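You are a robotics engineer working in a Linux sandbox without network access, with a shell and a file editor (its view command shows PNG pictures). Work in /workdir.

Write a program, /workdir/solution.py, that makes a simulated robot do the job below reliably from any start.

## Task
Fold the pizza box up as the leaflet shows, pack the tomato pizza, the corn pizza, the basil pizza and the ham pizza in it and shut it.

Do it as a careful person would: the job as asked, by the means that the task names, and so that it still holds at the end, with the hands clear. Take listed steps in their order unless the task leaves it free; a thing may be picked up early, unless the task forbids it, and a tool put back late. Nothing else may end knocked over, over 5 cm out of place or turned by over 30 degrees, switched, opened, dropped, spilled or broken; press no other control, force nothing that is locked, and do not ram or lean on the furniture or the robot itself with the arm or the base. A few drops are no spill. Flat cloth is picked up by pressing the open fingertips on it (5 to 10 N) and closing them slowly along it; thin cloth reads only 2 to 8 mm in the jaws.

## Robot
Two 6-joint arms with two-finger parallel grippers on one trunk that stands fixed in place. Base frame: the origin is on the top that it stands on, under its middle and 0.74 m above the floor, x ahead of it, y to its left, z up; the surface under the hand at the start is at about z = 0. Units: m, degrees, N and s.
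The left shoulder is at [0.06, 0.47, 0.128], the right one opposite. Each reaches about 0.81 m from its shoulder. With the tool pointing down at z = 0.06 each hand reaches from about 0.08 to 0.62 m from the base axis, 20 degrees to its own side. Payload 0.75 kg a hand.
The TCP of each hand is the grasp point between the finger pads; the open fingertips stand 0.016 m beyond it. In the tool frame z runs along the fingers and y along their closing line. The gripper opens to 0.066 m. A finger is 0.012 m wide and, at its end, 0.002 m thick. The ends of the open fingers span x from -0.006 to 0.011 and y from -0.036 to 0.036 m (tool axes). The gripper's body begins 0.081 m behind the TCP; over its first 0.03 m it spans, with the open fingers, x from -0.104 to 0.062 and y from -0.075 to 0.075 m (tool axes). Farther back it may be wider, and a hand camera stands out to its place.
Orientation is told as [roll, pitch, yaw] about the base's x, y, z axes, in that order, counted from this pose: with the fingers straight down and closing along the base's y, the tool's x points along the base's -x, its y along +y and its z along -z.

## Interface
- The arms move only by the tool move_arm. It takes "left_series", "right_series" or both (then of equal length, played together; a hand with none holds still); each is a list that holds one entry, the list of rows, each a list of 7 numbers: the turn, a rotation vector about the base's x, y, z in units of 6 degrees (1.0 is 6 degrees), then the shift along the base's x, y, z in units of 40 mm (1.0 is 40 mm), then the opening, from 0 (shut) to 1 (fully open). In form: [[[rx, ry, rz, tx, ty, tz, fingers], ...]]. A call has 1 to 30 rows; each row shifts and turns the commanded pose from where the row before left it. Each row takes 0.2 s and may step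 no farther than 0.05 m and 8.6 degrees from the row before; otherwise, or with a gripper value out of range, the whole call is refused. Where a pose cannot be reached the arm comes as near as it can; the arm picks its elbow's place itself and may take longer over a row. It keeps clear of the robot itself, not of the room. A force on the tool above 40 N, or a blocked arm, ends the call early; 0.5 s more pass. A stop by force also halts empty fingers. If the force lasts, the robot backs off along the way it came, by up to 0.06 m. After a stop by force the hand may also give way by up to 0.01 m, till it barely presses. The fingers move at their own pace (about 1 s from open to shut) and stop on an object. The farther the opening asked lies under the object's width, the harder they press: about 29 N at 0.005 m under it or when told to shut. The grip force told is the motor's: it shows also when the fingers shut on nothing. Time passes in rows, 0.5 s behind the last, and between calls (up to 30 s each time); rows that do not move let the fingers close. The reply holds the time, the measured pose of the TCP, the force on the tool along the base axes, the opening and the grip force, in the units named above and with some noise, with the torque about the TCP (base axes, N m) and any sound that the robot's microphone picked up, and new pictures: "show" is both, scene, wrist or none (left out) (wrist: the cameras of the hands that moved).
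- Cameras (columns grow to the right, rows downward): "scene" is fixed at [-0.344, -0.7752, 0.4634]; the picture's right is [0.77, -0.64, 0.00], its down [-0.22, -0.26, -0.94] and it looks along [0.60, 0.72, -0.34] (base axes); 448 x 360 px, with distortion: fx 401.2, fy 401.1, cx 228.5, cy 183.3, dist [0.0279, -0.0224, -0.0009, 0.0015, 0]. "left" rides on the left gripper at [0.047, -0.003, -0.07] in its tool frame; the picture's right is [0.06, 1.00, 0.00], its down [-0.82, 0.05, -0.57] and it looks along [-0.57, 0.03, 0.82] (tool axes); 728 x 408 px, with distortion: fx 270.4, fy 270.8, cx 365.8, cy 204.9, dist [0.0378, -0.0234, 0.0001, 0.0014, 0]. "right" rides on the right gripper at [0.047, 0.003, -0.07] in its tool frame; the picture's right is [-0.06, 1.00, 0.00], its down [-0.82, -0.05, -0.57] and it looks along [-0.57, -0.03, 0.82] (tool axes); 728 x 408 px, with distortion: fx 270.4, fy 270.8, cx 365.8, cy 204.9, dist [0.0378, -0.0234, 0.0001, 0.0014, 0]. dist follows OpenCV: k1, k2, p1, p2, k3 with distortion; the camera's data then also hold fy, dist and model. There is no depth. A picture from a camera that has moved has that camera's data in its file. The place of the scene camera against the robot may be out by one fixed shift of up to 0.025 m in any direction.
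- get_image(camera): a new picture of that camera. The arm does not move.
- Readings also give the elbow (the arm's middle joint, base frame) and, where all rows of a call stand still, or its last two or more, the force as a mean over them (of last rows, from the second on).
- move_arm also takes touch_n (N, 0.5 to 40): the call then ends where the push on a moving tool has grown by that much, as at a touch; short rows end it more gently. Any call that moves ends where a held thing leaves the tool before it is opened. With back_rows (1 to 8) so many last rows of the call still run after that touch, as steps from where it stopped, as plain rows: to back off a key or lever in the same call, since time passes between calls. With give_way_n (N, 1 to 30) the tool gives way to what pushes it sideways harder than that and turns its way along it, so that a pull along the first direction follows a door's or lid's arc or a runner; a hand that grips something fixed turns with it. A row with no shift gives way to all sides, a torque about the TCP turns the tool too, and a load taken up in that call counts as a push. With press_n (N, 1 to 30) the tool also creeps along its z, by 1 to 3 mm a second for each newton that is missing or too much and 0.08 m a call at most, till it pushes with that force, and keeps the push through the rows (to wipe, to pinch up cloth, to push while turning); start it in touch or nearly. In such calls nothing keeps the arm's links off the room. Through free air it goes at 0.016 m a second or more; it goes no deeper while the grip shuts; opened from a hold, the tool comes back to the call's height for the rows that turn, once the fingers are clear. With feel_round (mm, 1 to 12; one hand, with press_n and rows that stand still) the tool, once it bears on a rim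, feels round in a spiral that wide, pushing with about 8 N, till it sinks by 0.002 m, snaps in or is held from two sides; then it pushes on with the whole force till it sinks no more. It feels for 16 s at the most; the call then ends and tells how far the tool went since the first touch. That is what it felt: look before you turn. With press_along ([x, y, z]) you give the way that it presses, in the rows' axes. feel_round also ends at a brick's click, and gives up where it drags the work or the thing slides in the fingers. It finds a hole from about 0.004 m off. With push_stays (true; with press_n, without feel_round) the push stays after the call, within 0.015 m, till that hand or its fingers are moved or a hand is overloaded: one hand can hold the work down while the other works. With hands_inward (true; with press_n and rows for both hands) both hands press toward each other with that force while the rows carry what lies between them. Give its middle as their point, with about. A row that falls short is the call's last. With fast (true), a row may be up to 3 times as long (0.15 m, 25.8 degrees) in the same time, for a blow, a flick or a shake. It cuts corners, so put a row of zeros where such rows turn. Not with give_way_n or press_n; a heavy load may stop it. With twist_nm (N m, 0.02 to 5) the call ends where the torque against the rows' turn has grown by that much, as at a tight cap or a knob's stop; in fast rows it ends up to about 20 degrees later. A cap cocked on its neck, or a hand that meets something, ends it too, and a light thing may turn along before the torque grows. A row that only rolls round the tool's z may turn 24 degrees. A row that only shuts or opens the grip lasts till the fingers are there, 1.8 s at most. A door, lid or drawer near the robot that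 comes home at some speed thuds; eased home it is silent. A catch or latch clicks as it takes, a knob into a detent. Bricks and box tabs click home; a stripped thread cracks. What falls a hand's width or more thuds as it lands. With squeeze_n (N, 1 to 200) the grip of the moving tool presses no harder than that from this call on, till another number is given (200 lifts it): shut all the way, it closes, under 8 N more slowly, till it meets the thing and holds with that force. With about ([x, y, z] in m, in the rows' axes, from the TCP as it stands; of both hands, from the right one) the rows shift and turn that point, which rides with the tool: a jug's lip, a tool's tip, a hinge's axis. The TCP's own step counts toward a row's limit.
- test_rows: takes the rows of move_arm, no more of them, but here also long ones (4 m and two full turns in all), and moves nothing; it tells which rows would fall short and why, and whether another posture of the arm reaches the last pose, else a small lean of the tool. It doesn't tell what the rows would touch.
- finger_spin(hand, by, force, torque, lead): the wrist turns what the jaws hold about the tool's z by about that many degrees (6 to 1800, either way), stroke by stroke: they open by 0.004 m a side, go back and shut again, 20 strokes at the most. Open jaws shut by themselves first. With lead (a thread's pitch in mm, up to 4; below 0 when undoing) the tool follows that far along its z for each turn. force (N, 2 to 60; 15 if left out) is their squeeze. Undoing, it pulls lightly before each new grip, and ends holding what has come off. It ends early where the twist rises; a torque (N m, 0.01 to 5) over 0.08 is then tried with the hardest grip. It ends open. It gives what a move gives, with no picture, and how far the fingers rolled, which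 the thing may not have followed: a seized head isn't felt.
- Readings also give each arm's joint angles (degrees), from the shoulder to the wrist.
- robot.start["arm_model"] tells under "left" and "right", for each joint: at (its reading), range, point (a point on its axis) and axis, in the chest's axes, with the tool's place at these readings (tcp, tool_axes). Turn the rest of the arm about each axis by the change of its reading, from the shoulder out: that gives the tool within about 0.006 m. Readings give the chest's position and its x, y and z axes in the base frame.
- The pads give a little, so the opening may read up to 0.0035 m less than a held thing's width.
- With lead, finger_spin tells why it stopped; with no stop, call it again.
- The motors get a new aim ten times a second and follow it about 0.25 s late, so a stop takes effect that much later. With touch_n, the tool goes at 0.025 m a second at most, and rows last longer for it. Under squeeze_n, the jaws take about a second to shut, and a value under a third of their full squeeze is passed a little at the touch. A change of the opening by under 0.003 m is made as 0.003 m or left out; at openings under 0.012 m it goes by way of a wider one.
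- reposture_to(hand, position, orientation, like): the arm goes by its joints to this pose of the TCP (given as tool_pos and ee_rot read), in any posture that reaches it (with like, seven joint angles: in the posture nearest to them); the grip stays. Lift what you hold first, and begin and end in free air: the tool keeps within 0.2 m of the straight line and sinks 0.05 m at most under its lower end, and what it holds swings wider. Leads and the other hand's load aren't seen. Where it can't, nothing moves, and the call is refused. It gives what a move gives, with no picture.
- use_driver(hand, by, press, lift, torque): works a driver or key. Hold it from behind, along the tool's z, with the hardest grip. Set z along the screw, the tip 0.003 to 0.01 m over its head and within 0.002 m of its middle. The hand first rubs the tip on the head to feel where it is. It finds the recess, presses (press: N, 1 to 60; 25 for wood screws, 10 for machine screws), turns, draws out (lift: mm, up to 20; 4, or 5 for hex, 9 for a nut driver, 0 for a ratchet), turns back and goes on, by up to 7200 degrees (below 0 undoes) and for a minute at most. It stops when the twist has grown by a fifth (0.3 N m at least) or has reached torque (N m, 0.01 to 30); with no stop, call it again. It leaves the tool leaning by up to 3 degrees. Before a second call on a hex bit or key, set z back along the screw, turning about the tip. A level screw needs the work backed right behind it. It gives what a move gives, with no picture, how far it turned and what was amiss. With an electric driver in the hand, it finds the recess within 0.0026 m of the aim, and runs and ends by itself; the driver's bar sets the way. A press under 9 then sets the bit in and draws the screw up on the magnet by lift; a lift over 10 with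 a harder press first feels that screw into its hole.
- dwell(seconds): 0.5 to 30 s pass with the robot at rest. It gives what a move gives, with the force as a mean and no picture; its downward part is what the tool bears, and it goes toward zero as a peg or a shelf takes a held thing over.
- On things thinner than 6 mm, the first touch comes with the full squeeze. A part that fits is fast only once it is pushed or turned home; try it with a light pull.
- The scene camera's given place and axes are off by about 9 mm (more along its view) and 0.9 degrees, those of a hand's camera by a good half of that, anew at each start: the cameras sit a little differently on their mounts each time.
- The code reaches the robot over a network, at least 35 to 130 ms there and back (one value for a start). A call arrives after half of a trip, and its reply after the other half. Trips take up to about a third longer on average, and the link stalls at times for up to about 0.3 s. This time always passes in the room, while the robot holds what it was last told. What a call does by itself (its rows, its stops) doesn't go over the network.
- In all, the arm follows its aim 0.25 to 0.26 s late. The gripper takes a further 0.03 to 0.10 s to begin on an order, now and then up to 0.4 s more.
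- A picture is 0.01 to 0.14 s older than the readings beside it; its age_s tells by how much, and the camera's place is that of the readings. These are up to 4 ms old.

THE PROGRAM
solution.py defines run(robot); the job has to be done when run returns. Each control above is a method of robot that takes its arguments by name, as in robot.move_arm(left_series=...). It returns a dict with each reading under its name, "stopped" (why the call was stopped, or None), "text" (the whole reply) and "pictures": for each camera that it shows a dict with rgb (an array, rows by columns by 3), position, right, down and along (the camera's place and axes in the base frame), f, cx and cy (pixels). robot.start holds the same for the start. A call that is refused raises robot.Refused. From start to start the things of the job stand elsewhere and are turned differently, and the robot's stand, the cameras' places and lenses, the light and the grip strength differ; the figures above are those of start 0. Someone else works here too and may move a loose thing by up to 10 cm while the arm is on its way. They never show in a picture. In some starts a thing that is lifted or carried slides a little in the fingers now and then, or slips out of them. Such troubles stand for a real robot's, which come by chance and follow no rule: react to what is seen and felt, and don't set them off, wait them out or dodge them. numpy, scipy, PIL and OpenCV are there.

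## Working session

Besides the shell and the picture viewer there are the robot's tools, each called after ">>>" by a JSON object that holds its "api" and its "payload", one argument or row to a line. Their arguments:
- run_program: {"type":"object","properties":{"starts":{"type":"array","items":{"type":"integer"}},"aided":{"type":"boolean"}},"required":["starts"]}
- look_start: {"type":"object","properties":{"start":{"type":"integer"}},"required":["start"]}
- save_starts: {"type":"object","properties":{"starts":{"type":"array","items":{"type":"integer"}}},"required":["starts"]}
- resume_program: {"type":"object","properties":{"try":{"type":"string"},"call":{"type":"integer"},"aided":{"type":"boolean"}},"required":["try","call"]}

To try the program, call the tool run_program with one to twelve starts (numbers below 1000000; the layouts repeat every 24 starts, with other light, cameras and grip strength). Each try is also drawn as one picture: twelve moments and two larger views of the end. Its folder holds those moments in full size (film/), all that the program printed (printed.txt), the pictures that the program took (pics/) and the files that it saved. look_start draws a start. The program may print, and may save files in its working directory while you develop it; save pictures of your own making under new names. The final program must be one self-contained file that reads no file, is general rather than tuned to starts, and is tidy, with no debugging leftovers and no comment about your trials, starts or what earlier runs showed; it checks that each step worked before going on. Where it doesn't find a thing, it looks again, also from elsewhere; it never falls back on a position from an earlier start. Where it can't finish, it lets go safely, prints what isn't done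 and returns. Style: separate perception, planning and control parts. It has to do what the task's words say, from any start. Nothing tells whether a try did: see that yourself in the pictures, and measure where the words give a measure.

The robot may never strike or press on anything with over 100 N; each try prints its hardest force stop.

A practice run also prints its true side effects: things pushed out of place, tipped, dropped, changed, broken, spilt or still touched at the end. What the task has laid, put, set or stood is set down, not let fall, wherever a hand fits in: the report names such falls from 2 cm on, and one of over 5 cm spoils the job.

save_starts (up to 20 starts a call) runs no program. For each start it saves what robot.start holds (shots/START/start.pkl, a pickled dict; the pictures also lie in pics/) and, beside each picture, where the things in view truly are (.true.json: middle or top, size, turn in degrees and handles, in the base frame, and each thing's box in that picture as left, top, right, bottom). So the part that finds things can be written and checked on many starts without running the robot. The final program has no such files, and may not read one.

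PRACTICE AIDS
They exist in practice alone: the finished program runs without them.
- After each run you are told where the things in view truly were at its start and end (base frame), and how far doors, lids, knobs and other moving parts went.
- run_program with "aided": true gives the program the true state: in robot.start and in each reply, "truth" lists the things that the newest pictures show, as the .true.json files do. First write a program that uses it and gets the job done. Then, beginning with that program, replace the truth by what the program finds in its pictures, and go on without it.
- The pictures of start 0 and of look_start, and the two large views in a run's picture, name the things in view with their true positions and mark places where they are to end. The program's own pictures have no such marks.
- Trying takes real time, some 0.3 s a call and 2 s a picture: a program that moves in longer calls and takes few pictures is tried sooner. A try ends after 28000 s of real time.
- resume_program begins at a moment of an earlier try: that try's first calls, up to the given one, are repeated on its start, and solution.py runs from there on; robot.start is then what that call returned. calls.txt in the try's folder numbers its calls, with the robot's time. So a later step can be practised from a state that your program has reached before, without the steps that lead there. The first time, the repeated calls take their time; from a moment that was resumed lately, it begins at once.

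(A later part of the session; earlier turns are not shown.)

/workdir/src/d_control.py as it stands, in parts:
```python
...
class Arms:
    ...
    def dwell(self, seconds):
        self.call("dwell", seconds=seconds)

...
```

View /workdir/runs/109_start209/film.png

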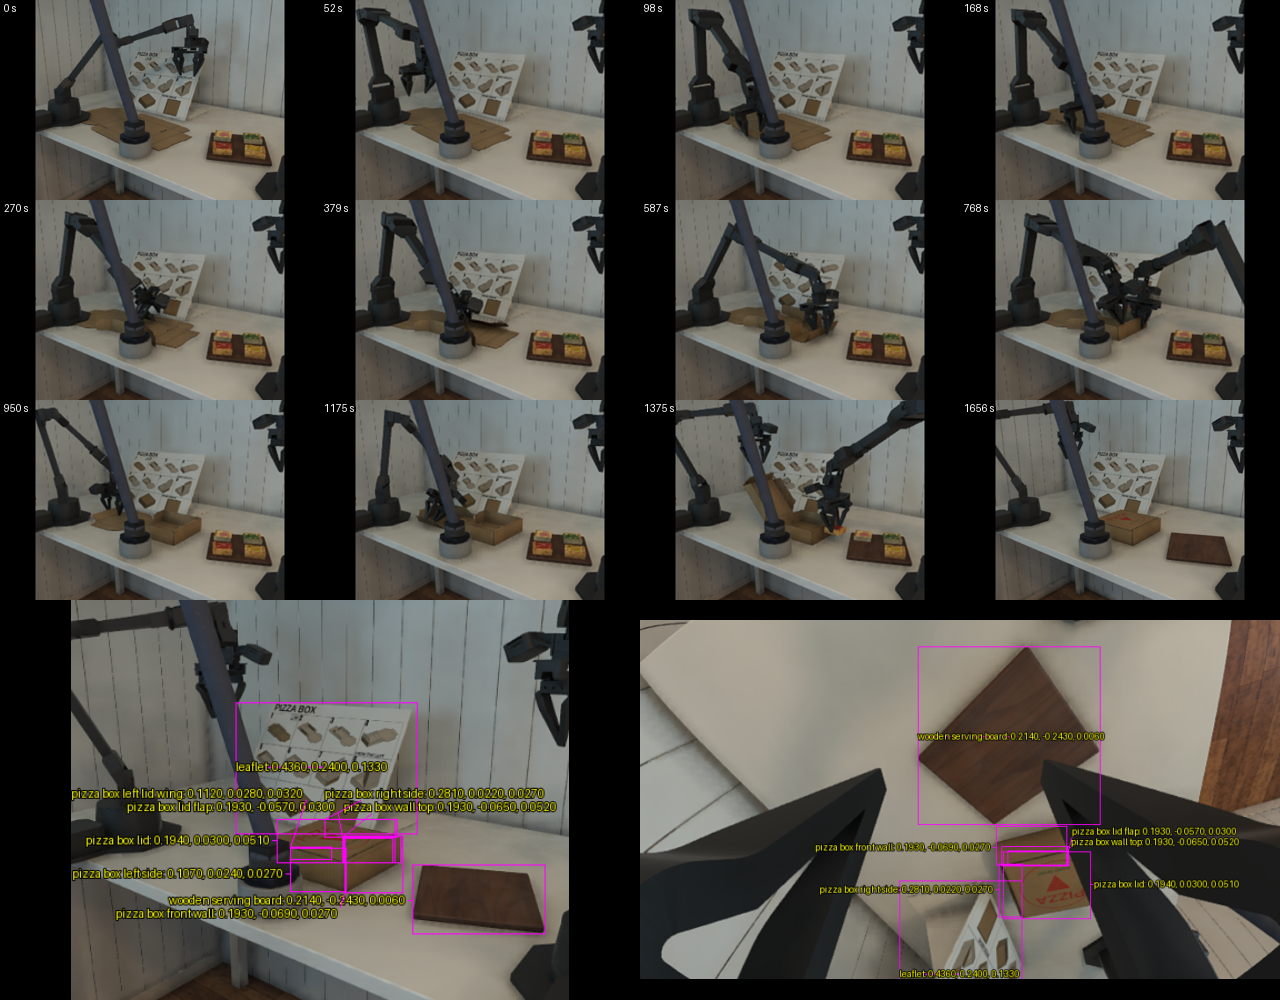

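```bash
cd /workdir && cat runs/109_start209/printed.txt; ls runs/109_start209; sed -n 540,766p runs/109_start209/calls.txt | cut -c1-220
```

```text
The box is folded, holds the four pizzas and is shut.
calls.txt
film
film.png
pics
printed.txt
solution.py
540 1283.0 s move_arm
541 1285.6 s move_arm
542 1287.4 s move_arm
543 1287.4 s get_image
544 1292.0 s move_arm
545 1293.4 s move_arm
546 1294.2 s move_arm
547 1294.9 s move_arm
548 1295.7 s move_arm
549 1298.4 s move_arm
550 1303.8 s move_arm
551 1312.4 s dwell
552 1315.1 s move_arm
553 1317.9 s move_arm
554 1322.9 s move_arm
555 1323.0 s get_image
556 1326.8 s move_arm
557 1327.8 s move_arm
558 1334.4 s move_arm
559 1336.2 s move_arm
560 1344.8 s dwell
561 1349.2 s move_arm
562 1351.9 s move_arm
563 1352.0 s get_image
564 1355.3 s move_arm
565 1358.7 s move_arm
566 1358.7 s get_image
567 1359.1 s test_rows
568 1362.5 s move_arm
569 1363.2 s move_arm
570 1363.3 s get_image
571 1363.5 s test_rows
572 1364.4 s move_arm
573 1365.2 s move_arm
574 1365.9 s move_arm
575 1366.7 s move_arm
576 1368.3 s move_arm
577 1371.1 s move_arm
578 1372.3 s move_arm
579 1375.3 s move_arm
580 1375.3 s get_image
581 1378.1 s move_arm
582 1378.9 s move_arm
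583 1379.8 s move_arm
584 1380.5 s move_arm
585 1381.9 s move_arm
586 1382.6 s move_arm
587 1383.5 s move_arm
588 1384.2 s move_arm
589 1386.0 s move_arm
590 1387.4 s move_arm
591 1389.5 s move_arm
592 1389.6 s test_rows
593 1390.8 s move_arm
594 1390.8 s get_image
595 1391.0 s test_rows
596 1392.2 s move_arm
597 1393.8 s move_arm
598 1396.8 s move_arm
599 1398.7 s move_arm
600 1398.8 s get_image
601 1400.2 s move_arm
602 1400.9 s move_arm
603 1401.7 s move_arm
604 1402.4 s move_arm
605 1403.8 s move_arm
606 1404.6 s move_arm
607 1405.3 s move_arm
608 1406.1 s move_arm
609 1407.9 s move_arm
610 1409.2 s move_arm
611 1411.4 s move_arm
612 1411.5 s test_rows
613 1412.6 s move_arm
614 1412.7 s get_image
615 1412.8 s test_rows
616 1412.9 s test_rows
617 1416.7 s move_arm
618 1416.8 s get_image
619 1416.9 s test_rows
620 1417.9 s move_arm
621 1418.7 s move_arm
622 1419.5 s move_arm
623 1420.3 s move_arm
624 1421.8 s move_arm
625 1424.2 s move_arm
626 1425.3 s move_arm
627 1431.9 s move_arm
628 1432.9 s move_arm
629 1433.0 s get_image
630 1435.7 s move_arm
631 1436.5 s move_arm
632 1437.3 s move_arm
633 1438.4 s move_arm
634 1439.8 s move_arm
635 1440.5 s move_arm
636 1441.5 s move_arm
637 1442.2 s move_arm
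638 1444.0 s move_arm
639 1445.4 s move_arm
640 1447.5 s move_arm
641 1447.6 s test_rows
642 1454.2 s move_arm
643 1456.4 s move_arm
644 1457.1 s move_arm
645 1457.2 s get_image
646 1457.4 s test_rows
647 1458.3 s move_arm
648 1459.1 s move_arm
649 1459.8 s move_arm
650 1460.6 s move_arm
651 1462.2 s move_arm
652 1465.2 s move_arm
653 1467.2 s move_arm
654 1467.2 s get_image
655 1474.0 s move_arm
656 1476.2 s move_arm
657 1476.9 s move_arm
658 1477.8 s move_arm
659 1478.5 s move_arm
660 1479.9 s move_arm
661 1480.7 s move_arm
662 1481.5 s move_arm
663 1482.3 s move_arm
664 1484.0 s move_arm
665 1485.4 s move_arm
666 1487.5 s move_arm
667 1487.6 s test_rows
668 1494.4 s move_arm
669 1496.7 s move_arm
670 1497.5 s move_arm
671 1497.5 s get_image
672 1497.7 s test_rows
673 1497.8 s test_rows
674 1501.1 s move_arm
675 1501.2 s get_image
676 1501.3 s test_rows
677 1502.3 s move_arm
678 1503.1 s move_arm
679 1503.8 s move_arm
680 1504.6 s move_arm
681 1506.2 s move_arm
682 1509.2 s move_arm
683 1510.8 s move_arm
684 1514.2 s move_arm
685 1514.3 s get_image
686 1516.2 s move_arm
687 1517.0 s move_arm
688 1517.9 s move_arm
689 1518.7 s move_arm
690 1520.0 s move_arm
691 1520.8 s move_arm
692 1521.5 s move_arm
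693 1522.3 s move_arm
694 1524.0 s move_arm
695 1525.4 s move_arm
696 1527.6 s move_arm
697 1527.7 s test_rows
698 1528.8 s move_arm
699 1529.6 s move_arm
700 1529.7 s get_image
701 1529.8 s test_rows
702 1529.9 s test_rows
703 1533.2 s move_arm
704 1533.3 s get_image
705 1533.5 s test_rows
706 1534.4 s move_arm
707 1535.2 s move_arm
708 1535.9 s move_arm
709 1536.7 s move_arm
710 1538.2 s move_arm
711 1541.6 s move_arm
712 1543.6 s move_arm
713 1545.8 s move_arm
714 1545.8 s get_image
715 1547.8 s move_arm
716 1548.6 s move_arm
717 1549.3 s move_arm
718 1550.1 s move_arm
719 1551.5 s move_arm
720 1552.2 s move_arm
721 1553.0 s move_arm
722 1553.7 s move_arm
723 1555.5 s move_arm
724 1557.0 s move_arm
725 1559.3 s move_arm
726 1559.4 s test_rows
727 1560.5 s move_arm
728 1561.3 s move_arm
729 1561.4 s get_image
730 1561.5 s test_rows
731 1562.7 s move_arm
732 1562.7 s get_image
733 1568.1 s move_arm
734 1568.2 s get_image
735 1571.5 s move_arm
736 1572.3 s move_arm
737 1573.1 s move_arm
738 1573.8 s move_arm
739 1575.6 s move_arm
740 1578.3 s move_arm
741 1579.3 s move_arm
742 1586.0 s move_arm
743 1588.4 s move_arm
744 1590.2 s move_arm
745 1591.9 s move_arm
746 1593.1 s move_arm
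747 1594.3 s move_arm
748 1595.2 s move_arm
749 1595.3 s get_image
750 1596.5 s move_arm
751 1597.4 s move_arm
752 1598.6 s move_arm
753 1602.0 s move_arm
754 1603.9 s move_arm
755 1604.9 s move_arm
756 1607.5 s move_arm
757 1628.0 s dwell
758 1630.9 s move_arm
759 1633.3 s move_arm
760 1643.9 s dwell
761 1646.8 s move_arm
762 1646.9 s get_image
763 1650.1 s move_arm
764 1650.2 s get_image
765 1653.4 s move_arm
766 1656.2 s move_arm
```

```bash
cd /workdir && cat src/i_pack.py src/c_pizza.py
```

```text
# =============================================================== planning: packing

# Each pizza's place in the box, and the side of the hand's camera as it is set down. In this pinwheel
# the fingers always have room beside the pizzas that are already there.
SLOTS = {"tomato": ((-27, 41), (0, -1, 0)), "corn": ((41, 27), (1, 0, 0)),
         "basil": ((27, -40), (0, -1, 0)), "ham": ((-41, -27), (-1, 0, 0))}


class Packer:
    """The front hand takes the pizzas to the box, while the lid hand keeps the box in view."""

    SQUEEZE = 3.5       # N; a pizza keeps a dent from twice that
    BOARD = 12 * MM
    BITE = 11 * MM      # how far the fingertips go below a pizza's top
    OVER = 85 * MM      # height of the fingertips for a close look

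    def __init__(self, bench):
        self.bench, self.arms, self.hand = bench, bench.arms, bench.front_hand
        self.seen = {}

    def view_from(self, aim):
        self.arms.travel(self.hand, self.hand.within_reach(aim), self.OVER)
        self.arms.settle(self.hand, 2 * MM, 1)
        return self.bench.world.view(self.hand, self.arms.picture(self.hand.name))

    def slot(self, name, grip):
        """The hand with a pizza at its place in the box, leaning as it did in the grip."""
        (x, y), camera = SLOTS[name]
        fingers = grip.axes[2, 0] * np.array(camera) + grip.axes[2, 2] * UP
        return self.bench.aim((x, y, (Box.CARD + Pizza.HEIGHT - self.BITE) / MM + 1), fingers, camera, 30)

    def in_box(self, pizza):
        return np.abs(self.bench.local(pizza.middle)[:2]).max() < 85

    def room(self, name, pizza, camera):
        """The least room, up to 10 mm, that the open hand has when it takes a pizza with its camera on this side."""
        closing, gaps = np.cross(UP, camera), [10 * MM]
        for side in (1, -1):
            gaps += [other.gap(pizza.middle + side * 39 * MM * closing) - 6 * MM
                     for kind, other in self.seen.items() if kind != name]
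            x, y, _ = self.bench.local(pizza.middle + side * 55 * MM * closing)
            gaps.append((max(abs(x) - 88, abs(y) - 93) * (-1 if self.in_box(pizza) else 1) - 5) * MM)
        gaps.append(np.linalg.norm((pizza.middle - 108 * MM * camera)[:2]) - 90 * MM)
        return min(gaps)

    def grip(self, name, pizza):
        """The open hand round a pizza, turned for the most room and otherwise for the least twist of the wrist.

        It leans where the arm's own shoulder is in its way."""
        model, choices = self.hand.model, []
        ground = Box.CARD if self.in_box(pizza) else self.BOARD if pizza.middle[2] > 23 * MM else 0
        place = np.array([*pizza.middle[:2], ground + Pizza.HEIGHT - self.BITE])
        for quarter in range(4):
            camera = turn(UP, pizza.heading + 90 * quarter)[:, 0]
            for lean in (0, 9, 18):
                aim = Aim(place, tool_axes(sin(lean) * camera - cos(lean) * UP, camera), Hand.FULL)
                q = model.posture(aim.position, aim.axes)
                if q is not None and abs(q[5]) < np.radians(160):
                    choices.append((self.room(name, pizza, camera) - (abs(q[5]) + lean / 4) * MM, aim))
        spare = 5 * MM * unit(model.shoulder - place) * [1, 1, -1]
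        for _, aim in sorted(choices, key=lambda choice: -choice[0]):
            if self.arms.allows(self.hand, aim.at_height(self.OVER), aim.shifted(spare)):
                return aim
        raise Unfinished(f"the {name} pizza is out of reach")

    def survey(self, name):
        """Looks for a pizza over the board, round it and in the box, and notes the others on the way."""
        side = -self.bench.lid_side
        for x, y in ((0.14, 0.29), (0.14, 0.2), (0.19, 0.06), (0.06, 0.3), (0.25, 0.3), (0.14, 0.37), (0.26, 0.17)):
            view = self.view_from(Aim([x, y * side, 0.17], tool_axes([0, 0.15 * side, -1], [0, side, 0]), Hand.FULL))
            found = {kind: find_pizza(view, kind, [x, (y - 0.04) * side], 0.16) for kind in SLOTS}
            self.seen.update({kind: pizza for kind, pizza in found.items() if pizza and kind not in self.seen})
            if name in self.seen:
                return
        raise Unfinished(f"the {name} pizza is not to be seen")

    def find(self, name):
        """Brings the hand above a pizza, till a look from there shows it right below; gives the pizza and the grip."""
        for _ in range(6):
            if name not in self.seen:
                self.survey(name)
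            aim = self.grip(name, self.seen[name])
            pizza = find_pizza(self.view_from(aim.at_height(self.OVER)), name, self.seen.pop(name).middle, 0.12)
            if pizza:
                self.seen[name] = pizza
                grip = self.grip(name, pizza)
                aside = np.linalg.norm((grip.position - aim.position)[:2])
                if aside < 8 * MM and grip.axes[:, 1] @ aim.axes[:, 1] > cos(8):
                    return pizza, grip
        raise Unfinished(f"the {name} pizza is not to be seen from close by")

    def holds(self):
        return 40 * MM < self.hand.opening < 58 * MM

    def pick(self, grip):
        arms, hand = self.arms, self.hand
        arms.go(hand, grip.shifted((self.BITE + 10 * MM) * UP))
        arms.settle(hand)
        arms.go(hand, grip, grip, step=0.006)
        arms.go(hand, *[grip.but(opening=30 * MM)] * 4, squeeze_n=self.SQUEEZE)

    def put(self, name, grip, from_box):
        """Carries the pizza low to the box and over its wall, and sets it down; gives up if it has slipped out."""
        arms, hand, bench = self.arms, self.hand, self.bench
        if self.holds():
            arms.go(hand, hand.aim.at_height((72 if from_box else 46) * MM), step=0.01)
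        if self.holds() and not from_box:
            before = self.slot(name, grip).shifted(bench.way((0, -140 - SLOTS[name][0][1], 0)) * MM)
            arms.travel(hand, before.at_height(46 * MM), 46 * MM)
        if self.holds():
            bench.look(bench.lid_hand)
            arms.travel(hand, self.slot(name, grip).at_height(72 * MM), 72 * MM)
            arms.settle(hand)
        if self.holds():
            arms.go(hand, self.slot(name, grip).at_height(34 * MM), step=0.01)
            arms.settle(hand)
            arms.go(hand, *[self.slot(name, grip)] * 2, step=0.005)
            self.seen[name] = Pizza(hand.pose()[0] + self.BITE * UP, np.degrees(bench.world.place[2]))

    def release(self):
        arms, hand = self.arms, self.hand
        hand.aim = hand.aim.but(opening=61 * MM)
        arms.go(hand, *[hand.aim] * 3)
        arms.go(hand, hand.aim.at_height(self.OVER), step=0.01)

    def is_packed(self, name, pizza):
        turned = (pizza.heading - np.degrees(self.bench.world.place[2]) + 45) % 90 - 45
        return np.abs(self.bench.local(pizza.middle)[:2] - SLOTS[name][0]).max() + 0.5 * abs(turned) < 8

    def pack(self, name):
        for _ in range(5):
            pizza, grip = self.find(name)
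            if self.is_packed(name, pizza):
                return
            self.pick(grip)
            try:
                self.put(name, grip, self.in_box(pizza))
            except Unfinished:      # back to where it lay, so that it is not let fall
                self.arms.travel(self.hand, grip.but(opening=30 * MM), 72 * MM)
            self.release()
        raise Unfinished(f"the {name} pizza does not get to its place")


def pack_pizzas(bench):
    packer = Packer(bench)
    for name in SLOTS:
        packer.pack(name)


# =============================================================== perception of the pizzas

class Pizza(NamedTuple):
    middle: np.ndarray      # of its top
    heading: float          # of one of its edges, in degrees

    SIZE = 56 * MM
    HEIGHT = 17 * MM

    def gap(self, point):
        """How far a point lies outside the pizza, seen from above."""
        return np.abs((point - self.middle) @ turn(UP, self.heading))[:2].max() - self.SIZE / 2


def toppings(rgb):
    """For each pizza, where the colours are those of its topping."""
    red, green, blue = np.moveaxis(np.nan_to_num(rgb) + 4, -1, 0)
    return {"tomato": (red > 2.0 * green) & (blue > 0.6 * green) & (red > 70),
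            "corn": (blue < 0.42 * green) & (red > green) & (red < 1.45 * green),
            "basil": (green > 1.15 * red) & (green > 1.15 * blue),
            "ham": (red > 1.3 * green) & (red < 2.0 * green) & (blue > 0.9 * green) & (red > 105)}


def top_view(view, middle, heading, reach, grid):
    """A level square of points round the middle, and their colours."""
    steps = np.arange(-reach, reach + grid / 2, grid)
    points = middle + np.stack(np.meshgrid(steps, steps, [0.0]), -1)[:, :, 0] @ turn(UP, heading).T
    return points, view.sample(view.project(points))


def spot_topping(view, name, middle, reach):
    """The place round the middle where a pizza's topping shows most, or None."""
    points, rgb = top_view(view, middle, 0, reach, 2 * MM)
    shares = {kind: cv2.GaussianBlur(mask.astype(np.float32), (0, 0), 6) for kind, mask in toppings(rgb).items()}
    lead = 2 * shares[name] - sum(shares.values())
    return points.reshape(-1, 3)[lead.argmax()] if lead.max() > 0.1 else None


def fit_square(view, middle, heading):
    """How well the best square of a pizza's size near the middle lies on edges of the picture, and that square."""
    points, rgb = top_view(view, middle, heading, 46 * MM, MM)
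    side, sides = round(Pizza.SIZE / MM), []
    for image in (rgb, rgb.transpose(1, 0, 2)):
        step = np.nan_to_num(np.abs(image[:, 2:] - image[:, :-2]).sum(-1) / (image[:, 2:] + image[:, :-2] + 40).sum(-1))
        line = np.sqrt(cv2.blur(np.minimum(step[1:-1], 0.3), (1, side - 7)).clip(0))[side // 2:-side // 2]
        sides.append(line[:, side:] + line[:, :-side])
    score = cv2.GaussianBlur(sides[0] + sides[1].T, (0, 0), 0.7)
    weight = np.clip(score - 0.97 * score.max(), 0, None) + 1e-9
    inner = points[1 + side // 2:-1 - side // 2, 1 + side // 2:-1 - side // 2]
    return score.max(), Pizza((inner * weight[..., None]).sum((0, 1)) / weight.sum(), heading)


def find_pizza(view, name, middle, reach):
    """A pizza round the middle, with the height of its top judged by its size, or None."""
    spot = spot_topping(view, name, np.array([*middle[:2], 24 * MM]), reach)
    if spot is None:
        return None
    eye = view.position
    along_ray = lambda point, z: eye + (point - eye) * (eye[2] - z) / (eye - point)[2]
    best = lambda trials: max((fit_square(view, *trial) for trial in trials), key=lambda fit: fit[0])
    pizza = best((along_ray(spot, z * MM), heading) for z in (18, 29) for heading in range(0, 90, 5))[1]
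    pizza = best((along_ray(pizza.middle, z * MM), pizza.heading) for z in range(10, 40, 2))[1]
    score, pizza = best((pizza.middle, pizza.heading + change) for change in range(-4, 5))
    return pizza if score > 0.9 else None
```

```bash
cd /workdir && ls runs/109_start209/pics | grep png | tail -40; cat pm.py; cat src/d_control.py
```

```text
467_left.png
469_left.png
482_left.png
497_left.png
514_left.png
516_left.png
528_left.png
540_left.png
553_left.png
567_left.png
569_left.png
584_left.png
586_left.png
592_left.png
597_right.png
601_left.png
614_left.png
622_left.png
625_right.png
629_right.png
640_left.png
654_right.png
660_left.png
674_right.png
678_right.png
689_left.png
706_right.png
715_left.png
732_right.png
736_right.png
746_left.png
761_right.png
766_right.png
776_left.png
791_right.png
794_left.png
796_right.png
811_right.png
825_left.png
827_left.png
import sys,glob,cv2,numpy as np
run='/workdir/runs/%s/pics/'%sys.argv[1]; n=int(sys.argv[3]); W=1456//n; H=W*408//728; ims=[]
for k in sys.argv[2].split(','):
    a=cv2.imread(glob.glob(run+'%03d_*.png'%int(k))[0])[::-1,::-1]; a=cv2.resize(a,(W,H),interpolation=cv2.INTER_AREA); cv2.putText(a,k,(5,20),0,.6,(0,255,255),2); ims.append(a)
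while len(ims)%n: ims.append(ims[0]*0)
cv2.imwrite('/workdir/tmp/a.png',np.vstack([np.hstack(ims[i:i+n]) for i in range(0,len(ims),n)]))


# =============================================================== control

class Aim:
    """A place for the fingertips: pose, opening, and a push that acts lever along the closing line."""

    def __init__(self, position, axes, opening, push=(0, 0, 0), lever=0.0):
        self.position = np.array(position, float)
        self.axes = axes
        self.opening = opening
        self.push = np.array(push, float)
        self.lever = lever

    @property
    def firm(self):
        return np.linalg.norm(self.push) >= 3

    def but(self, **changes):
        return Aim(**{**vars(self), **changes})

    def shifted(self, shift):
        return self.but(position=self.position + shift)

    def at_height(self, z):
        return self.shifted((z - self.position[2]) * UP)

    def toward(self, other, share):
        mix = lambda a, b: a + (b - a) * share
        return Aim(mix(self.position, other.position), rot(rotvec(other.axes @ self.axes.T) * share) @ self.axes,
                   mix(self.opening, other.opening), mix(self.push, other.push), mix(self.lever, other.lever))


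class Hand:
    """One arm: its readings, its commanded pose, and the feed-forward for its soft joints."""

    FULL = 0.066
    PLAY = np.radians([0.37, 0.55, 0.47, 0.2, 0.17, 0.33])       # lag that friction causes
    SAG = np.radians([0.0, 0.15, 0.14, 1.0, 0.5, 0.0])          # per N m of the arm's weight
    MOST_BIAS = np.radians([1.5, 1.2, 1.2, 3.0, 2.5, 2.0])
    STIFFNESS = np.array([135.0, 245.0, 228.0, 50.0, 95.0, 25.0])

    def __init__(self, name, start):
        self.name = name
        self.model = ArmModel(start["arm_model"][name], np.array(start["chest position"]))
        self.mount = None       # the camera's pose from the fingertips
        self.white = None       # the colour in which the camera shows the table
        self.bias = np.zeros(6)
        self.lean = np.zeros(6)
        self.read(start)
        self.commanded = self.model.chain(self.q)[:2]
        self.was_halted = True
        self.aim, self.aim_q = Aim(*self.pose(), self.opening), self.q

    def read(self, reply):
        get = lambda key: np.array(reply[f"{self.name}_{key}"], float)
        coarse = np.radians(get("joint angles"))[ArmModel.JOINTS]
        self.q, ok = self.model.solve(get("tool_pos"), from_rpy(get("ee_rot")), coarse)
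        if not ok or np.abs(self.q - coarse).max() > 0.01:
            self.q = coarse
        self.opening = float(get("gripper_width"))
        self.force = get("wrist_force")
        self.grip = float(get("finger_force"))

    def pose(self):
        return self.model.tip(self.q)

    def tips(self, toward):
        """The two fingertips, the one that lies toward this direction last."""
        position, axes = self.pose()
        half = axes[:, 1] * np.sign(axes[:, 1] @ toward) * self.opening / 2
        return position - half, position + half

    def miss(self):
        return self.pose()[0] - self.aim.position

    def within_reach(self, aim):
        """The aim, drawn toward the shoulder till the arm reaches it with a little to spare."""
        inward = unit((self.model.shoulder - aim.position) * [1, 1, 0]) * 15 * MM
        for steps in range(12):
            if self.model.posture(aim.position + (steps - 1) * inward, aim.axes) is not None:
                return aim.shifted(steps * inward)
        return aim

    def correct(self, correction):
        """Takes new corrections of the arm, and restates the aim with them."""
        self.model.correction = correction
        position, axes = self.model.tip(self.aim_q)
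        self.aim = self.aim.but(position=position, axes=axes)

    def halted(self):
        """After a stop the robot holds the hand where it stands."""
        self.was_halted = True
        self.commanded = self.model.chain(self.q - self.SAG * self.model.weight_torque(self.q))[:2]

    def learn(self, share=1.0):
        """Puts what the joints miss into the feed-forward; a joint that has to turn back takes up its play."""
        miss = self.aim_q - self.q
        self.bias = np.clip(self.bias + share * miss, -self.MOST_BIAS, self.MOST_BIAS)
        self.lean = np.where(np.abs(miss) > np.radians(0.08), np.sign(miss), self.lean)

    def strain(self, q, aim):
        """How far the joints' command must lie ahead for the aim's push."""
        return self.model.force_torque(q, aim.push, aim.lever) / self.STIFFNESS

    def rows(self, aims):
        """Rows of move_arm for a series of close aims; advances the commanded pose.

        In free air a joint keeps its lag; against something firm it lags only while it turns."""
        rows, q, lean, (position, axes) = [], self.aim_q, self.lean, self.commanded
        for aim in aims:
            new_q, ok = self.model.reach(aim.position, aim.axes, q)
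            if not ok:
                raise Unfinished(f"the {self.name} hand cannot reach {aim.position.round(3)}")
            kept = 0.0 if aim.firm else lean
            lean, q = np.clip(kept + (new_q - q) / np.radians(0.15), -1, 1), new_q
            ahead = self.PLAY * lean - self.SAG * self.model.weight_torque(q) + self.bias + self.strain(q, aim)
            p, m, _, _ = self.model.chain(q + ahead)
            spin, shift = np.degrees(rotvec(m @ axes.T)), p - position
            spin *= min(1.0, 8.5 / (np.linalg.norm(spin) + 1e-9))
            shift *= min(1.0, 0.049 / (np.linalg.norm(shift) + 1e-9))
            position, axes = position + shift, rot(np.radians(spin)) @ axes
            rows.append([*map(float, spin / 6), *map(float, shift / 0.04),
                         float(np.clip(aim.opening / self.FULL, 0, 1))])
        return rows, (aims[-1], q, lean, (position, axes))

    def commit(self, state):
        self.aim, self.aim_q, self.lean, self.commanded = state


def spaced(start, aims, step, degrees):
    """The way through the aims, cut into rows no longer than step and degrees."""
    series = []
    for aim in aims:
        far = max(np.linalg.norm(aim.position - start.position) / step,
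                  np.degrees(np.linalg.norm(rotvec(aim.axes @ start.axes.T))) / degrees,
                  abs(aim.opening - start.opening) / 0.015,
                  np.linalg.norm(aim.push - start.push) / 3)
        count = max(1, int(np.ceil(far - 1e-6)))
        series += [start.toward(aim, (k + 1) / count) for k in range(count)]
        start = aim
    return series


class Arms:
    """Moves the hands and takes their pictures."""

    def __init__(self, robot):
        self.robot = robot
        self.hands = {name: Hand(name, robot.start) for name in ("left", "right")}
        self.clicks = 0

    def call(self, control, **arguments):
        """Calls a control of the robot and takes in its readings."""
        try:
            reply = getattr(self.robot, control)(**arguments)
        except self.robot.Refused as refusal:
            raise Unfinished(f"{control} was refused: {refusal}") from refusal
        for hand in self.hands.values() if control not in ("get_image", "test_rows") else ():
            hand.read(reply)
        self.clicks += reply["text"].count("click")
        return reply

    def restart(self, hand, q):
        """Sends a hand in free air to these joint angles, which makes its commanded pose known."""
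        position, axes = hand.model.chain(q)[:2]
        self.call("reposture_to", hand=hand.name, position=[float(v) for v in position],
                  orientation=[float(v) for v in to_rpy(axes)], like=[float(v) for v in np.insert(np.degrees(q), 2, 0)])
        hand.commanded, hand.was_halted = (position, axes), False
        hand.aim, hand.aim_q, hand.bias = Aim(*hand.pose(), hand.aim.opening), hand.q, np.zeros(6)

    def allows(self, hand, *aims):
        """Whether the robot would let a hand go through these aims, as it keeps clear of itself."""
        postures = [hand.aim_q] + [hand.model.posture(aim.position, aim.axes) for aim in aims]
        if any(q is None for q in postures):
            return False
        poses = [hand.model.chain(first + (last - first) * share)[:2]
                 for first, last in zip(postures, postures[1:]) for share in (0.25, 0.5, 0.75, 1)]
        rows = [[*map(float, np.degrees(rotvec(axes @ before[1].T)) / 6), *map(float, (position - before[0]) / 0.04), 1]
                for before, (position, axes) in zip([hand.commanded] + poses, poses)]
        return "short by" not in self.call("test_rows", **{f"{hand.name}_series": [rows]})["text"]

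    def move(self, ways, step=0.03, degrees=6.5, **options):
        """Takes each hand of {hand: [aims]} through its aims, the hands together."""
        series = {hand: spaced(hand.aim, aims, step, degrees) for hand, aims in ways.items()}
        count, first = max(len(aims) + aims[-1].firm for aims in series.values()), 0
        while first < count:
            parts = {hand: (aims + aims[-1:] * count)[first:min(first + 30, count)] for hand, aims in series.items()}
            rows = {f"{hand.name}_series": [hand.rows(aims)[0]] for hand, aims in parts.items()}
            reply = self.call("move_arm", **rows, **options)
            short = [float(gap) for gap in re.findall(r"short by ([\d.]+) m", reply["text"])]
            stopped = reply["stopped"] or ("out of reach" if max(short, default=0) > 3 * MM else "")
            row = re.search(r"row (\d+)", stopped)
            done = int(row[1]) if row else 30
            for hand, aims in parts.items():
                hand.commit(hand.rows(aims[:max(done, 1)])[1])
            for hand in self.hands.values() if stopped else ():
                hand.halted()
                series.setdefault(hand, [hand.aim])
            if stopped and "left the tool" not in stopped:
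                raise Stopped(stopped)
            first += max(done - bool(stopped), 1)

    def go(self, hand, *aims, **options):
        self.move({hand: list(aims)}, **options)

    def track(self, hand, *aims, rows=3, **options):
        """Goes through the aims in short calls, and after each makes up for what the load has bent the arm."""
        series = spaced(hand.aim, aims, 4 * MM, 4.0)
        for first in range(0, len(series), rows):
            self.go(hand, *series[first:first + rows], **options)
            hand.learn(0.7)

    def travel(self, hand, goal, height):
        """Takes a hand through free air: up to this height, across with the wrist unwinding, and down."""
        raised = lambda aim: aim.but(push=(0, 0, 0)).at_height(max(height, aim.position[2]))
        if hand.was_halted:
            self.go(hand, raised(hand.aim))
            self.restart(hand, hand.q)
        hand.bias = np.zeros(6)
        start, end, model = raised(hand.aim), raised(goal), hand.model
        first, last = model.reach(start.position, start.axes, hand.aim_q)[0], model.posture(end.position, end.axes)
        if last is None:
            raise Unfinished(f"the {hand.name} hand cannot reach {end.position.round(3)}")
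        across = []
        for share in np.linspace(0, 1, int(np.abs(last - first).max() / np.radians(15)) + 2)[1:-1]:
            q = first + (last - first) * share
            position, axes = model.tip(q)
            aim = start.toward(end, share).but(axes=axes)
            across.append(aim if model.reach(aim.position, axes, q)[1] else aim.but(position=position))
        self.go(hand, start, *across, end, goal)

    def settle(self, hand, within=1.0 * MM, tries=3):
        """Corrects a hand in free air by its readings."""
        for _ in range(tries):
            turned = np.linalg.norm(rotvec(hand.pose()[1] @ hand.aim.axes.T))
            near = np.linalg.norm(hand.miss()) < within and turned < np.radians(0.5)
            hand.learn()
            if near:
                break
            self.go(hand, hand.aim)

    def dwell(self, seconds):
        self.call("dwell", seconds=seconds)

    def picture(self, name):
        return self.call("get_image", camera=name)["pictures"][name]
```

```bash
cd /workdir && python3 pm.py 109_start209 706,732,736,746,761,766,776,791,794 3
```

```text
(no output)
```

View /workdir/tmp/a.png

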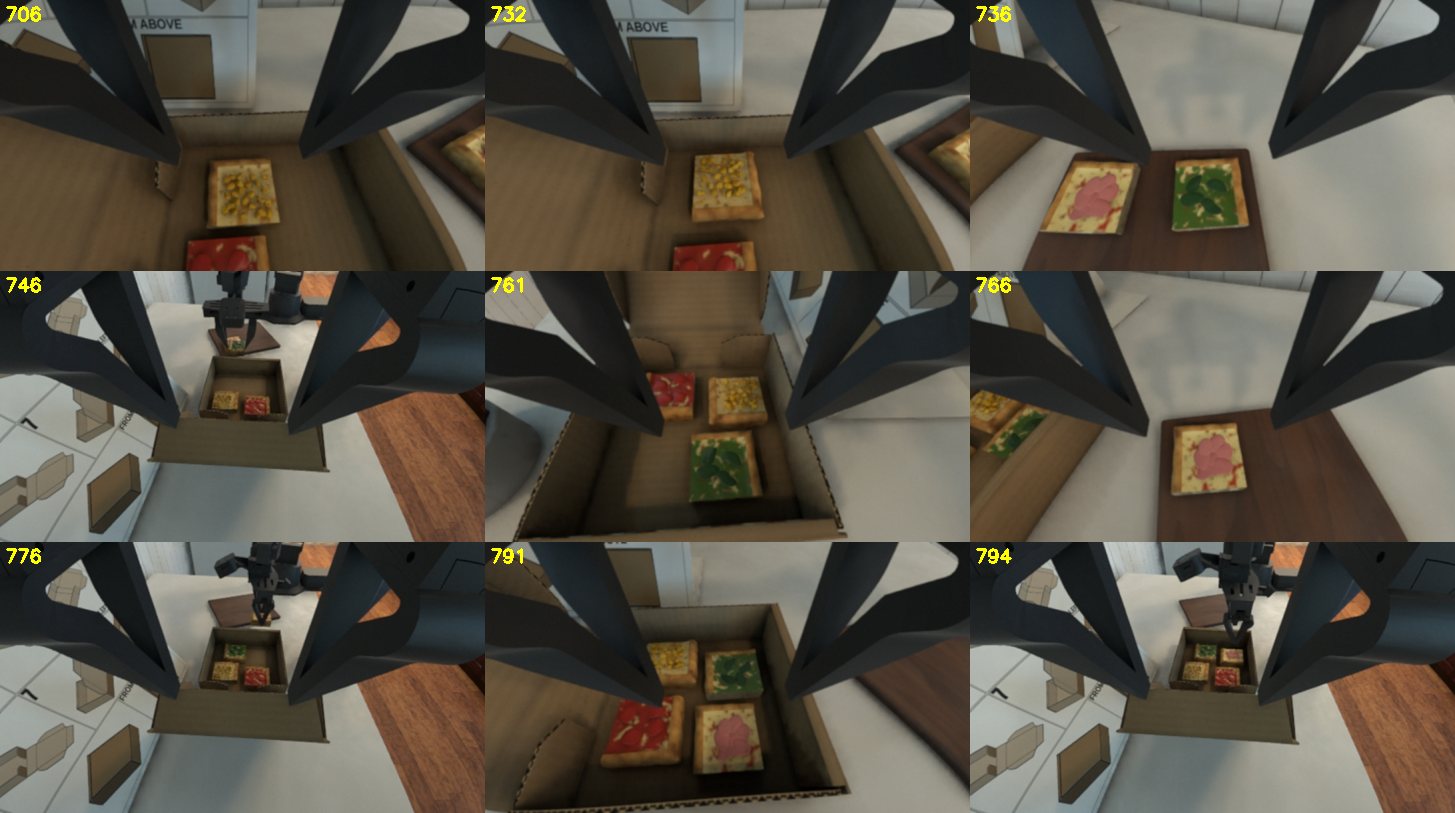

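```bash
cd /workdir && cp solution.py old/final_v2.py && cat > solution.py <<'EOF'
def run(robot):
    s = robot.start
    print(s.get("text"))
EOF
```

```text
(no output)
```

>>> {"api": "resume_program", "payload": {
  "try": "109_start209",
  "call": 710,
  "aided": true
}}

```text
start 209: the program ran to its end; ended at 1538 s after 0 calls; force stops 1, the hardest at 40 N; side effects: none; picture: runs/110_start209/film.png
truly, at the start (base frame, m): pizza box middle [0.158, 0.129, 0.002], turned -9.0 degrees; tomato pizza middle [0.147, -0.221, 0.021], turned -63.0 degrees; corn pizza middle [0.185, -0.307, 0.021], turned 20.0 degrees; basil pizza middle [0.28, -0.265, 0.021], turned 116.0 degrees; ham pizza middle [0.243, -0.179, 0.021], turned -159.0 degrees; pizza box right front ear middle [0.251, -0.004, 0.002], turned to -0.0 degrees (shut 90.0, open 0.0); pizza box right side middle [0.269, 0.112, 0.002], turned to 0.0 degrees (shut 90.0, open 0.0); leaflet middle [0.436, 0.24, 0.133], turned -92.0 degrees; pizza box right back ear middle [0.286, 0.227, 0.002], turned to 0.0 degrees (shut 90.0, open 0.0); pizza box front wall middle [0.141, 0.013, 0.002], turned to -0.0 degrees (shut 90.0, open 0.0); pizza box wall top middle [0.136, -0.015, 0.002], turned to -0.0 degrees (shut 90.0, open 0.0); pizza box inner wall middle [0.132, -0.042, 0.002], turned to 0.0 degrees (shut 90.0, open 0.0); pizza box back wall middle [0.176, 0.244, 0.002], turned to -0.0 degrees (shut 90.0, open 0.0); wooden serving board middle [0.214, -0.243, 0.006], turned -66.0 degrees; pizza box right lid wing middle [0.293, 0.343, 0.002], turned to 0.0 degrees (shut 90.0, open 0.0); pizza box left side middle [0.048, 0.146, 0.002], turned to 0.0 degrees (shut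 90.0, open 0.0)
truly, at the end (base frame, m): pizza box middle [0.195, 0.028, 0.002], turned 0.0 degrees; tomato pizza middle [0.163, 0.067, 0.012], turned 1.0 degrees; corn pizza middle [0.237, 0.056, 0.012], turned 1.0 degrees; basil pizza middle [0.221, -0.01, 0.012], turned -179.0 degrees; ham pizza middle [0.243, -0.179, 0.021], turned -159.0 degrees; pizza box lid flap middle [0.193, 0.258, 0.181], turned to 81.9 degrees (shut 90.0, open 0.0); wooden serving board middle [0.214, -0.243, 0.006], turned -66.0 degrees; pizza box right front ear middle [0.253, -0.06, 0.027], turned to 89.6 degrees (shut 90.0, open 0.0); pizza box front wall middle [0.195, -0.063, 0.027], turned to 89.4 degrees (shut 90.0, open 0.0); pizza box wall top middle [0.195, -0.06, 0.052], turned to 90.4 degrees (shut 90.0, open 0.0); pizza box inner wall middle [0.195, -0.056, 0.027], turned to 88.8 degrees (shut 90.0, open 0.0); pizza box lid middle [0.194, 0.215, 0.1], turned to 7.7 degrees (shut 90.0, open 0.0); pizza box right lid wing middle [0.276, 0.202, 0.115], turned to 89.5 degrees (shut 90.0, open 0.0); pizza box left lid wing middle [0.112, 0.202, 0.115], turned to 89.6 degrees (shut 90.0, open 0.0); pizza box right side middle [0.281, 0.029, 0.027], turned to 89.2 degrees (shut 90.0, open 0.0); pizza box left side middle [0.108, 0.028, 0.027], turned to 89.4 degrees (shut 90.0, open 0.0)
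truly, parts that move: pizza box right front ear turns from 90 (shut) to 0 (open) degrees: -0 at the start, -25.8 to 153.7 on the way, 89.6 at the end; pizza box right side turns from 90 (shut) to 0 (open) degrees: 0 at the start, -0.1 to 147.2 on the way, 89.2 at the end; pizza box right back ear turns from 90 (shut) to 0 (open) degrees: 0 at the start, -26.2 to 153.1 on the way, 90 at the end; pizza box front wall turns from 90 (shut) to 0 (open) degrees: -0 at the start, -0.2 to 90.7 on the way, 89.4 at the end; pizza box wall top turns from 90 (shut) to 0 (open) degrees: -0 at the start, -0.7 to 93.1 on the way, 90.4 at the end; pizza box inner wall turns from 90 (shut) to 0 (open) degrees: 0 at the start, -0.1 to 138.7 on the way, 88.8 at the end; pizza box back wall turns from 90 (shut) to 0 (open) degrees: -0 at the start, -1 to 41.5 on the way, 41.3 at the end; pizza box right lid wing turns from 90 (shut) to 0 (open) degrees: 0 at the start, 0 to 152.4 on the way, 89.5 at the end
time: 1538.2
left_tool_pos: [0.2032, 0.2734, 0.2503]
left_ee_rot: [2.9, -2.5, -86.4]
left_wrist_force: [0.5, 0.2, 0.2]
left_moment: [-0.01, 0.0, -0.03]
left_gripper_width: 0.0658
left_finger_force: 0.1
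left_joint angles: [54.9, -24.2, 0.0, 109.7, -1.2, 90.9, -31.6]
left_elbow: [0.021, 0.526, 0.4261]
right_tool_pos: [0.2431, -0.176, 0.0365]
right_ee_rot: [0.4, 0.3, 21.0]
right_wrist_force: [0.9, -0.6, 1.7]
right_moment: [-0.02, 0.05, -0.02]
right_gripper_width: 0.066
right_finger_force: 0.1
right_joint angles: [57.8, 9.0, 0.0, 117.6, 0.7, 53.5, 36.4]
right_elbow: [0.116, -0.3811, 0.415]
right joints allow a turn about the tool's z of: [140.0, -210.0]
chest position: [0.0002, -0.0001, 0.128]
chest axes: [[1.0, 0.0, 0.0], [0.0, 1.0, 0.0], [0.0, 0.0, 1.0]]
stops so far: 1, the hardest at 40 N
```

```bash
cd /workdir && cat > solution.py <<'EOF'
def show(tag, r):
    print(tag, r["time"], "open", r["right_gripper_width"], "grip", r["right_finger_force"], r["right_tool_pos"], r["right_wrist_force"], r["stopped"])
def run(robot):
    rows = [[0,0,0,0,0,0,o/66] for o in (54,42,30,30,30,30)]
    r = robot.move_arm(right_series=[rows], squeeze_n=3.5)
    show("grip", r); print(r["text"])
    for k in range(3):
        show("dwell", robot.dwell(seconds=0.5))
EOF
```

```text
(no output)
```

>>> {"api": "resume_program", "payload": {
  "try": "109_start209",
  "call": 710,
  "aided": true
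}}

```text
start 209: the program ran to its end; ended at 1545 s after 4 calls; force stops 0; side effects: pizza ham is still touched; picture: runs/111_start209/film.png
truly, at the start (base frame, m): pizza box middle [0.158, 0.129, 0.002], turned -9.0 degrees; tomato pizza middle [0.147, -0.221, 0.021], turned -63.0 degrees; corn pizza middle [0.185, -0.307, 0.021], turned 20.0 degrees; basil pizza middle [0.28, -0.265, 0.021], turned 116.0 degrees; ham pizza middle [0.243, -0.179, 0.021], turned -159.0 degrees; pizza box right front ear middle [0.251, -0.004, 0.002], turned to -0.0 degrees (shut 90.0, open 0.0); pizza box right side middle [0.269, 0.112, 0.002], turned to 0.0 degrees (shut 90.0, open 0.0); leaflet middle [0.436, 0.24, 0.133], turned -92.0 degrees; pizza box right back ear middle [0.286, 0.227, 0.002], turned to 0.0 degrees (shut 90.0, open 0.0); pizza box front wall middle [0.141, 0.013, 0.002], turned to -0.0 degrees (shut 90.0, open 0.0); pizza box wall top middle [0.136, -0.015, 0.002], turned to -0.0 degrees (shut 90.0, open 0.0); pizza box inner wall middle [0.132, -0.042, 0.002], turned to 0.0 degrees (shut 90.0, open 0.0); pizza box back wall middle [0.176, 0.244, 0.002], turned to -0.0 degrees (shut 90.0, open 0.0); wooden serving board middle [0.214, -0.243, 0.006], turned -66.0 degrees; pizza box right lid wing middle [0.293, 0.343, 0.002], turned to 0.0 degrees (shut 90.0, open 0.0); pizza box left side middle [0.048, 0.146, 0.002], turned to 0.0 degrees (shut 90.0, open 0.0)
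truly, at the end (base frame, m): pizza box middle [0.195, 0.028, 0.002], turned 0.0 degrees; tomato pizza middle [0.163, 0.067, 0.012], turned 1.0 degrees; pizza box inside top [0.195, 0.03, 0.003], turned 0.0 degrees; corn pizza middle [0.237, 0.056, 0.012], turned 1.0 degrees; basil pizza middle [0.221, -0.01, 0.012], turned -179.0 degrees; ham pizza middle [0.242, -0.178, 0.02], turned -160.0 degrees; pizza box lid flap middle [0.193, 0.258, 0.181], turned to 81.9 degrees (shut 90.0, open 0.0); wooden serving board middle [0.214, -0.243, 0.006], turned -66.0 degrees; pizza box front wall middle [0.195, -0.063, 0.027], turned to 89.4 degrees (shut 90.0, open 0.0); pizza box wall top middle [0.195, -0.06, 0.052], turned to 90.4 degrees (shut 90.0, open 0.0); pizza box inner wall middle [0.195, -0.056, 0.027], turned to 88.8 degrees (shut 90.0, open 0.0); pizza box lid middle [0.194, 0.215, 0.1], turned to 7.7 degrees (shut 90.0, open 0.0); pizza box right lid wing middle [0.276, 0.202, 0.115], turned to 89.5 degrees (shut 90.0, open 0.0); pizza box left lid wing middle [0.112, 0.202, 0.115], turned to 89.6 degrees (shut 90.0, open 0.0); pizza box right side middle [0.281, 0.029, 0.027], turned to 89.2 degrees (shut 90.0, open 0.0); pizza box left side middle [0.108, 0.028, 0.027], turned to 89.4 degrees (shut 90.0, open 0.0)
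truly, parts that move: pizza box right front ear turns from 90 (shut) to 0 (open) degrees: -0 at the start, -0 to -0 on the way, -0 at the end; pizza box right side turns from 90 (shut) to 0 (open) degrees: 0 at the start, 0 to 89.2 on the way, 89.2 at the end; pizza box right back ear turns from 90 (shut) to 0 (open) degrees: 0 at the start, 0 to 0 on the way, 0 at the end; pizza box front wall turns from 90 (shut) to 0 (open) degrees: -0 at the start, -0 to 89.4 on the way, 89.4 at the end; pizza box wall top turns from 90 (shut) to 0 (open) degrees: -0 at the start, -0 to 90.4 on the way, 90.4 at the end; pizza box inner wall turns from 90 (shut) to 0 (open) degrees: 0 at the start, 0 to 88.8 on the way, 88.8 at the end; pizza box back wall turns from 90 (shut) to 0 (open) degrees: -0 at the start, -0 to -0 on the way, -0 at the end; pizza box right lid wing turns from 90 (shut) to 0 (open) degrees: 0 at the start, 0 to 89.5 on the way, 89.5 at the end
grip 1541.7 open 0.0462 grip 7.5 [0.2424, -0.1761, 0.0355] [1.0, 2.0, 2.0] None
time: 1541.7
left_tool_pos: [0.2032, 0.2734, 0.2503]
left_ee_rot: [2.9, -2.5, -86.4]
left_wrist_force: [-0.2, -0.9, -0.1]
left_mean force: [0.14, 0.04, -0.12]
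left_moment: [0.0, -0.03, 0.04]
left_gripper_width: 0.0658
left_finger_force: 0.1
left_joint angles: [54.9, -24.2, 0.0, 109.7, -1.2, 90.9, -31.6]
left_elbow: [0.021, 0.526, 0.4261]
right_tool_pos: [0.2424, -0.1761, 0.0355]
right_ee_rot: [0.5, 0.3, 21.0]
right_wrist_force: [1.0, 2.0, 2.0]
right_mean force: [0.44, 0.36, 1.2]
right_moment: [0.04, 0.03, 0.01]
right_gripper_width: 0.0462
right_finger_force: 7.5
right_joint angles: [57.9, 9.0, 0.0, 117.9, 0.7, 53.1, 36.4]
right_elbow: [0.116, -0.3811, 0.415]
right joints allow a turn about the tool's z of: [140.0, -210.0]
chest position: [0.0002, -0.0001, 0.128]
chest axes: [[1.0, 0.0, 0.0], [0.0, 1.0, 0.0], [0.0, 0.0, 1.0]]
stops so far: 1, the hardest at 40 N
dwell 1542.7 open 0.0436 grip 9.8 [0.2423, -0.1762, 0.0354] [1.1, 0.6, 1.8] None
dwell 1543.8 open 0.0438 grip 5.5 [0.2422, -0.1762, 0.0353] [0.1, -0.4, 2.9] None
dwell 1544.8 open 0.0438 grip 5.6 [0.2422, -0.1762, 0.0353] [0.5, 0.9, 2.8] None
```

```bash
cd /workdir && grep -l -i "squeeze" runs/*/solution.py | head -0; grep -h -i -E "grip [0-9]|squeeze|held|finger_force" runs/*/printed.txt | head -60; ls old; grep -n "squeeze_n" -r src dev.py
```

```text
left_finger_force: 0.1
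right_finger_force: 0.1
dev.Unfinished: stopped in row 5 (right hand): the held thing left the tool; the commanded pose is now the measured one
    A.go(h,*[rolled(p) for p in np.arange(lo,hi+.1,3)],squeeze_n=200); x.rep(h,hi)
left_finger_force: 0.1
right_finger_force: 0.1
grip 1541.7 open 0.0462 grip 7.5 [0.2424, -0.1761, 0.0355] [1.0, 2.0, 2.0] None
left_finger_force: 0.1
right_finger_force: 7.5
dwell 1542.7 open 0.0436 grip 9.8 [0.2423, -0.1762, 0.0354] [1.1, 0.6, 1.8] None
dwell 1543.8 open 0.0438 grip 5.5 [0.2422, -0.1762, 0.0353] [0.1, -0.4, 2.9] None
dwell 1544.8 open 0.0438 grip 5.6 [0.2422, -0.1762, 0.0353] [0.5, 0.9, 2.8] None
dev.py
exp.py
final_v1.py
final_v2.py
src
src/g_front.py:77:            arms.go(hand, self.lifted(angle, 0), self.lifted(angle, 0), squeeze_n=20)
src/g_front.py:99:        arms.track(hand, over_edge, *[self.rolled(angle) for angle in sweep(-21, 60, 3)], squeeze_n=15)
src/g_front.py:101:        arms.go(hand, self.pinch(24, 0, 6), squeeze_n=13)
src/g_front.py:103:        arms.go(hand, self.pinch(12), self.pinch(12), squeeze_n=20)
src/g_front.py:104:        arms.go(hand, self.pinch(12), squeeze_n=12)
src/g_front.py:116:            arms.go(hand, *[self.pinch(8, 0, 4)] * 3, squeeze_n=200 if attempt else 22)
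src/g_front.py:119:        arms.go(hand, self.pinch(9, 20), squeeze_n=200)
src/h_lid.py:50:        arms.go(hand, self.on_flap(0, 0), self.on_flap(0, 0), squeeze_n=20)
src/f_fold.py:86:        arms.go(hand, self.at(0, 66), self.at(first, 66), *[self.at(first, opening, 1)] * 2, squeeze_n=16)
src/f_fold.py:94:        arms.go(hand, *[self.at(0, 66)] * 2, *[self.at(0, opening, 1)] * 2, squeeze_n=10 if self.steep else 7)
src/f_fold.py:110:            self.bench.arms.go(hand, self.at(self.ROLL, opening, min(6, opening - end)), squeeze_n=13)
src/f_fold.py:177:    arms.go(hand, at(bend, 0), at(bend, 0), squeeze_n=12)
src/i_pack.py:102:        arms.go(hand, *[grip.but(opening=30 * MM)] * 4, squeeze_n=self.SQUEEZE)
src/e_bench.py:235:        arms.go(hand, grip, grip, squeeze_n=200)
```

```bash
cd /workdir && cat > solution.py <<'EOF'
def show(tag, r):
    print(tag, r["time"], "open", r["right_gripper_width"], "grip", r["right_finger_force"], r["right_tool_pos"][2], r["stopped"])
def go(robot, tag, openings, dz=0.0, **kw):
    r = robot.move_arm(right_series=[[[0,0,0,0,0,dz/40,o/66] for o in openings]], **kw)
    show(tag, r)
    return r
def run(robot):
    for sq in (1.0, 2.0, 2.5):
        print("== squeeze", sq)
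        go(robot, "grip", (54,42,30,30,30,30), squeeze_n=sq)
        for k in range(5):
            show("dwell", robot.dwell(seconds=0.5))
        go(robot, "lift", (30,30), dz=5)
        show("dwell", robot.dwell(seconds=2))
        go(robot, "down", (30,30), dz=-5)
        go(robot, "open", (66,66,66))
    print("== steps")
    for o in (60,57,54,51,48):
        go(robot, "step %d" % o, (o,o), squeeze_n=3.5)
        show("dwell", robot.dwell(seconds=1.0))
    go(robot, "lift", (48,48), dz=5)
    show("dwell", robot.dwell(seconds=2))
    go(robot, "down", (48,48), dz=-5)
    go(robot, "open", (66,66,66))
EOF
```

```text
(no output)
```

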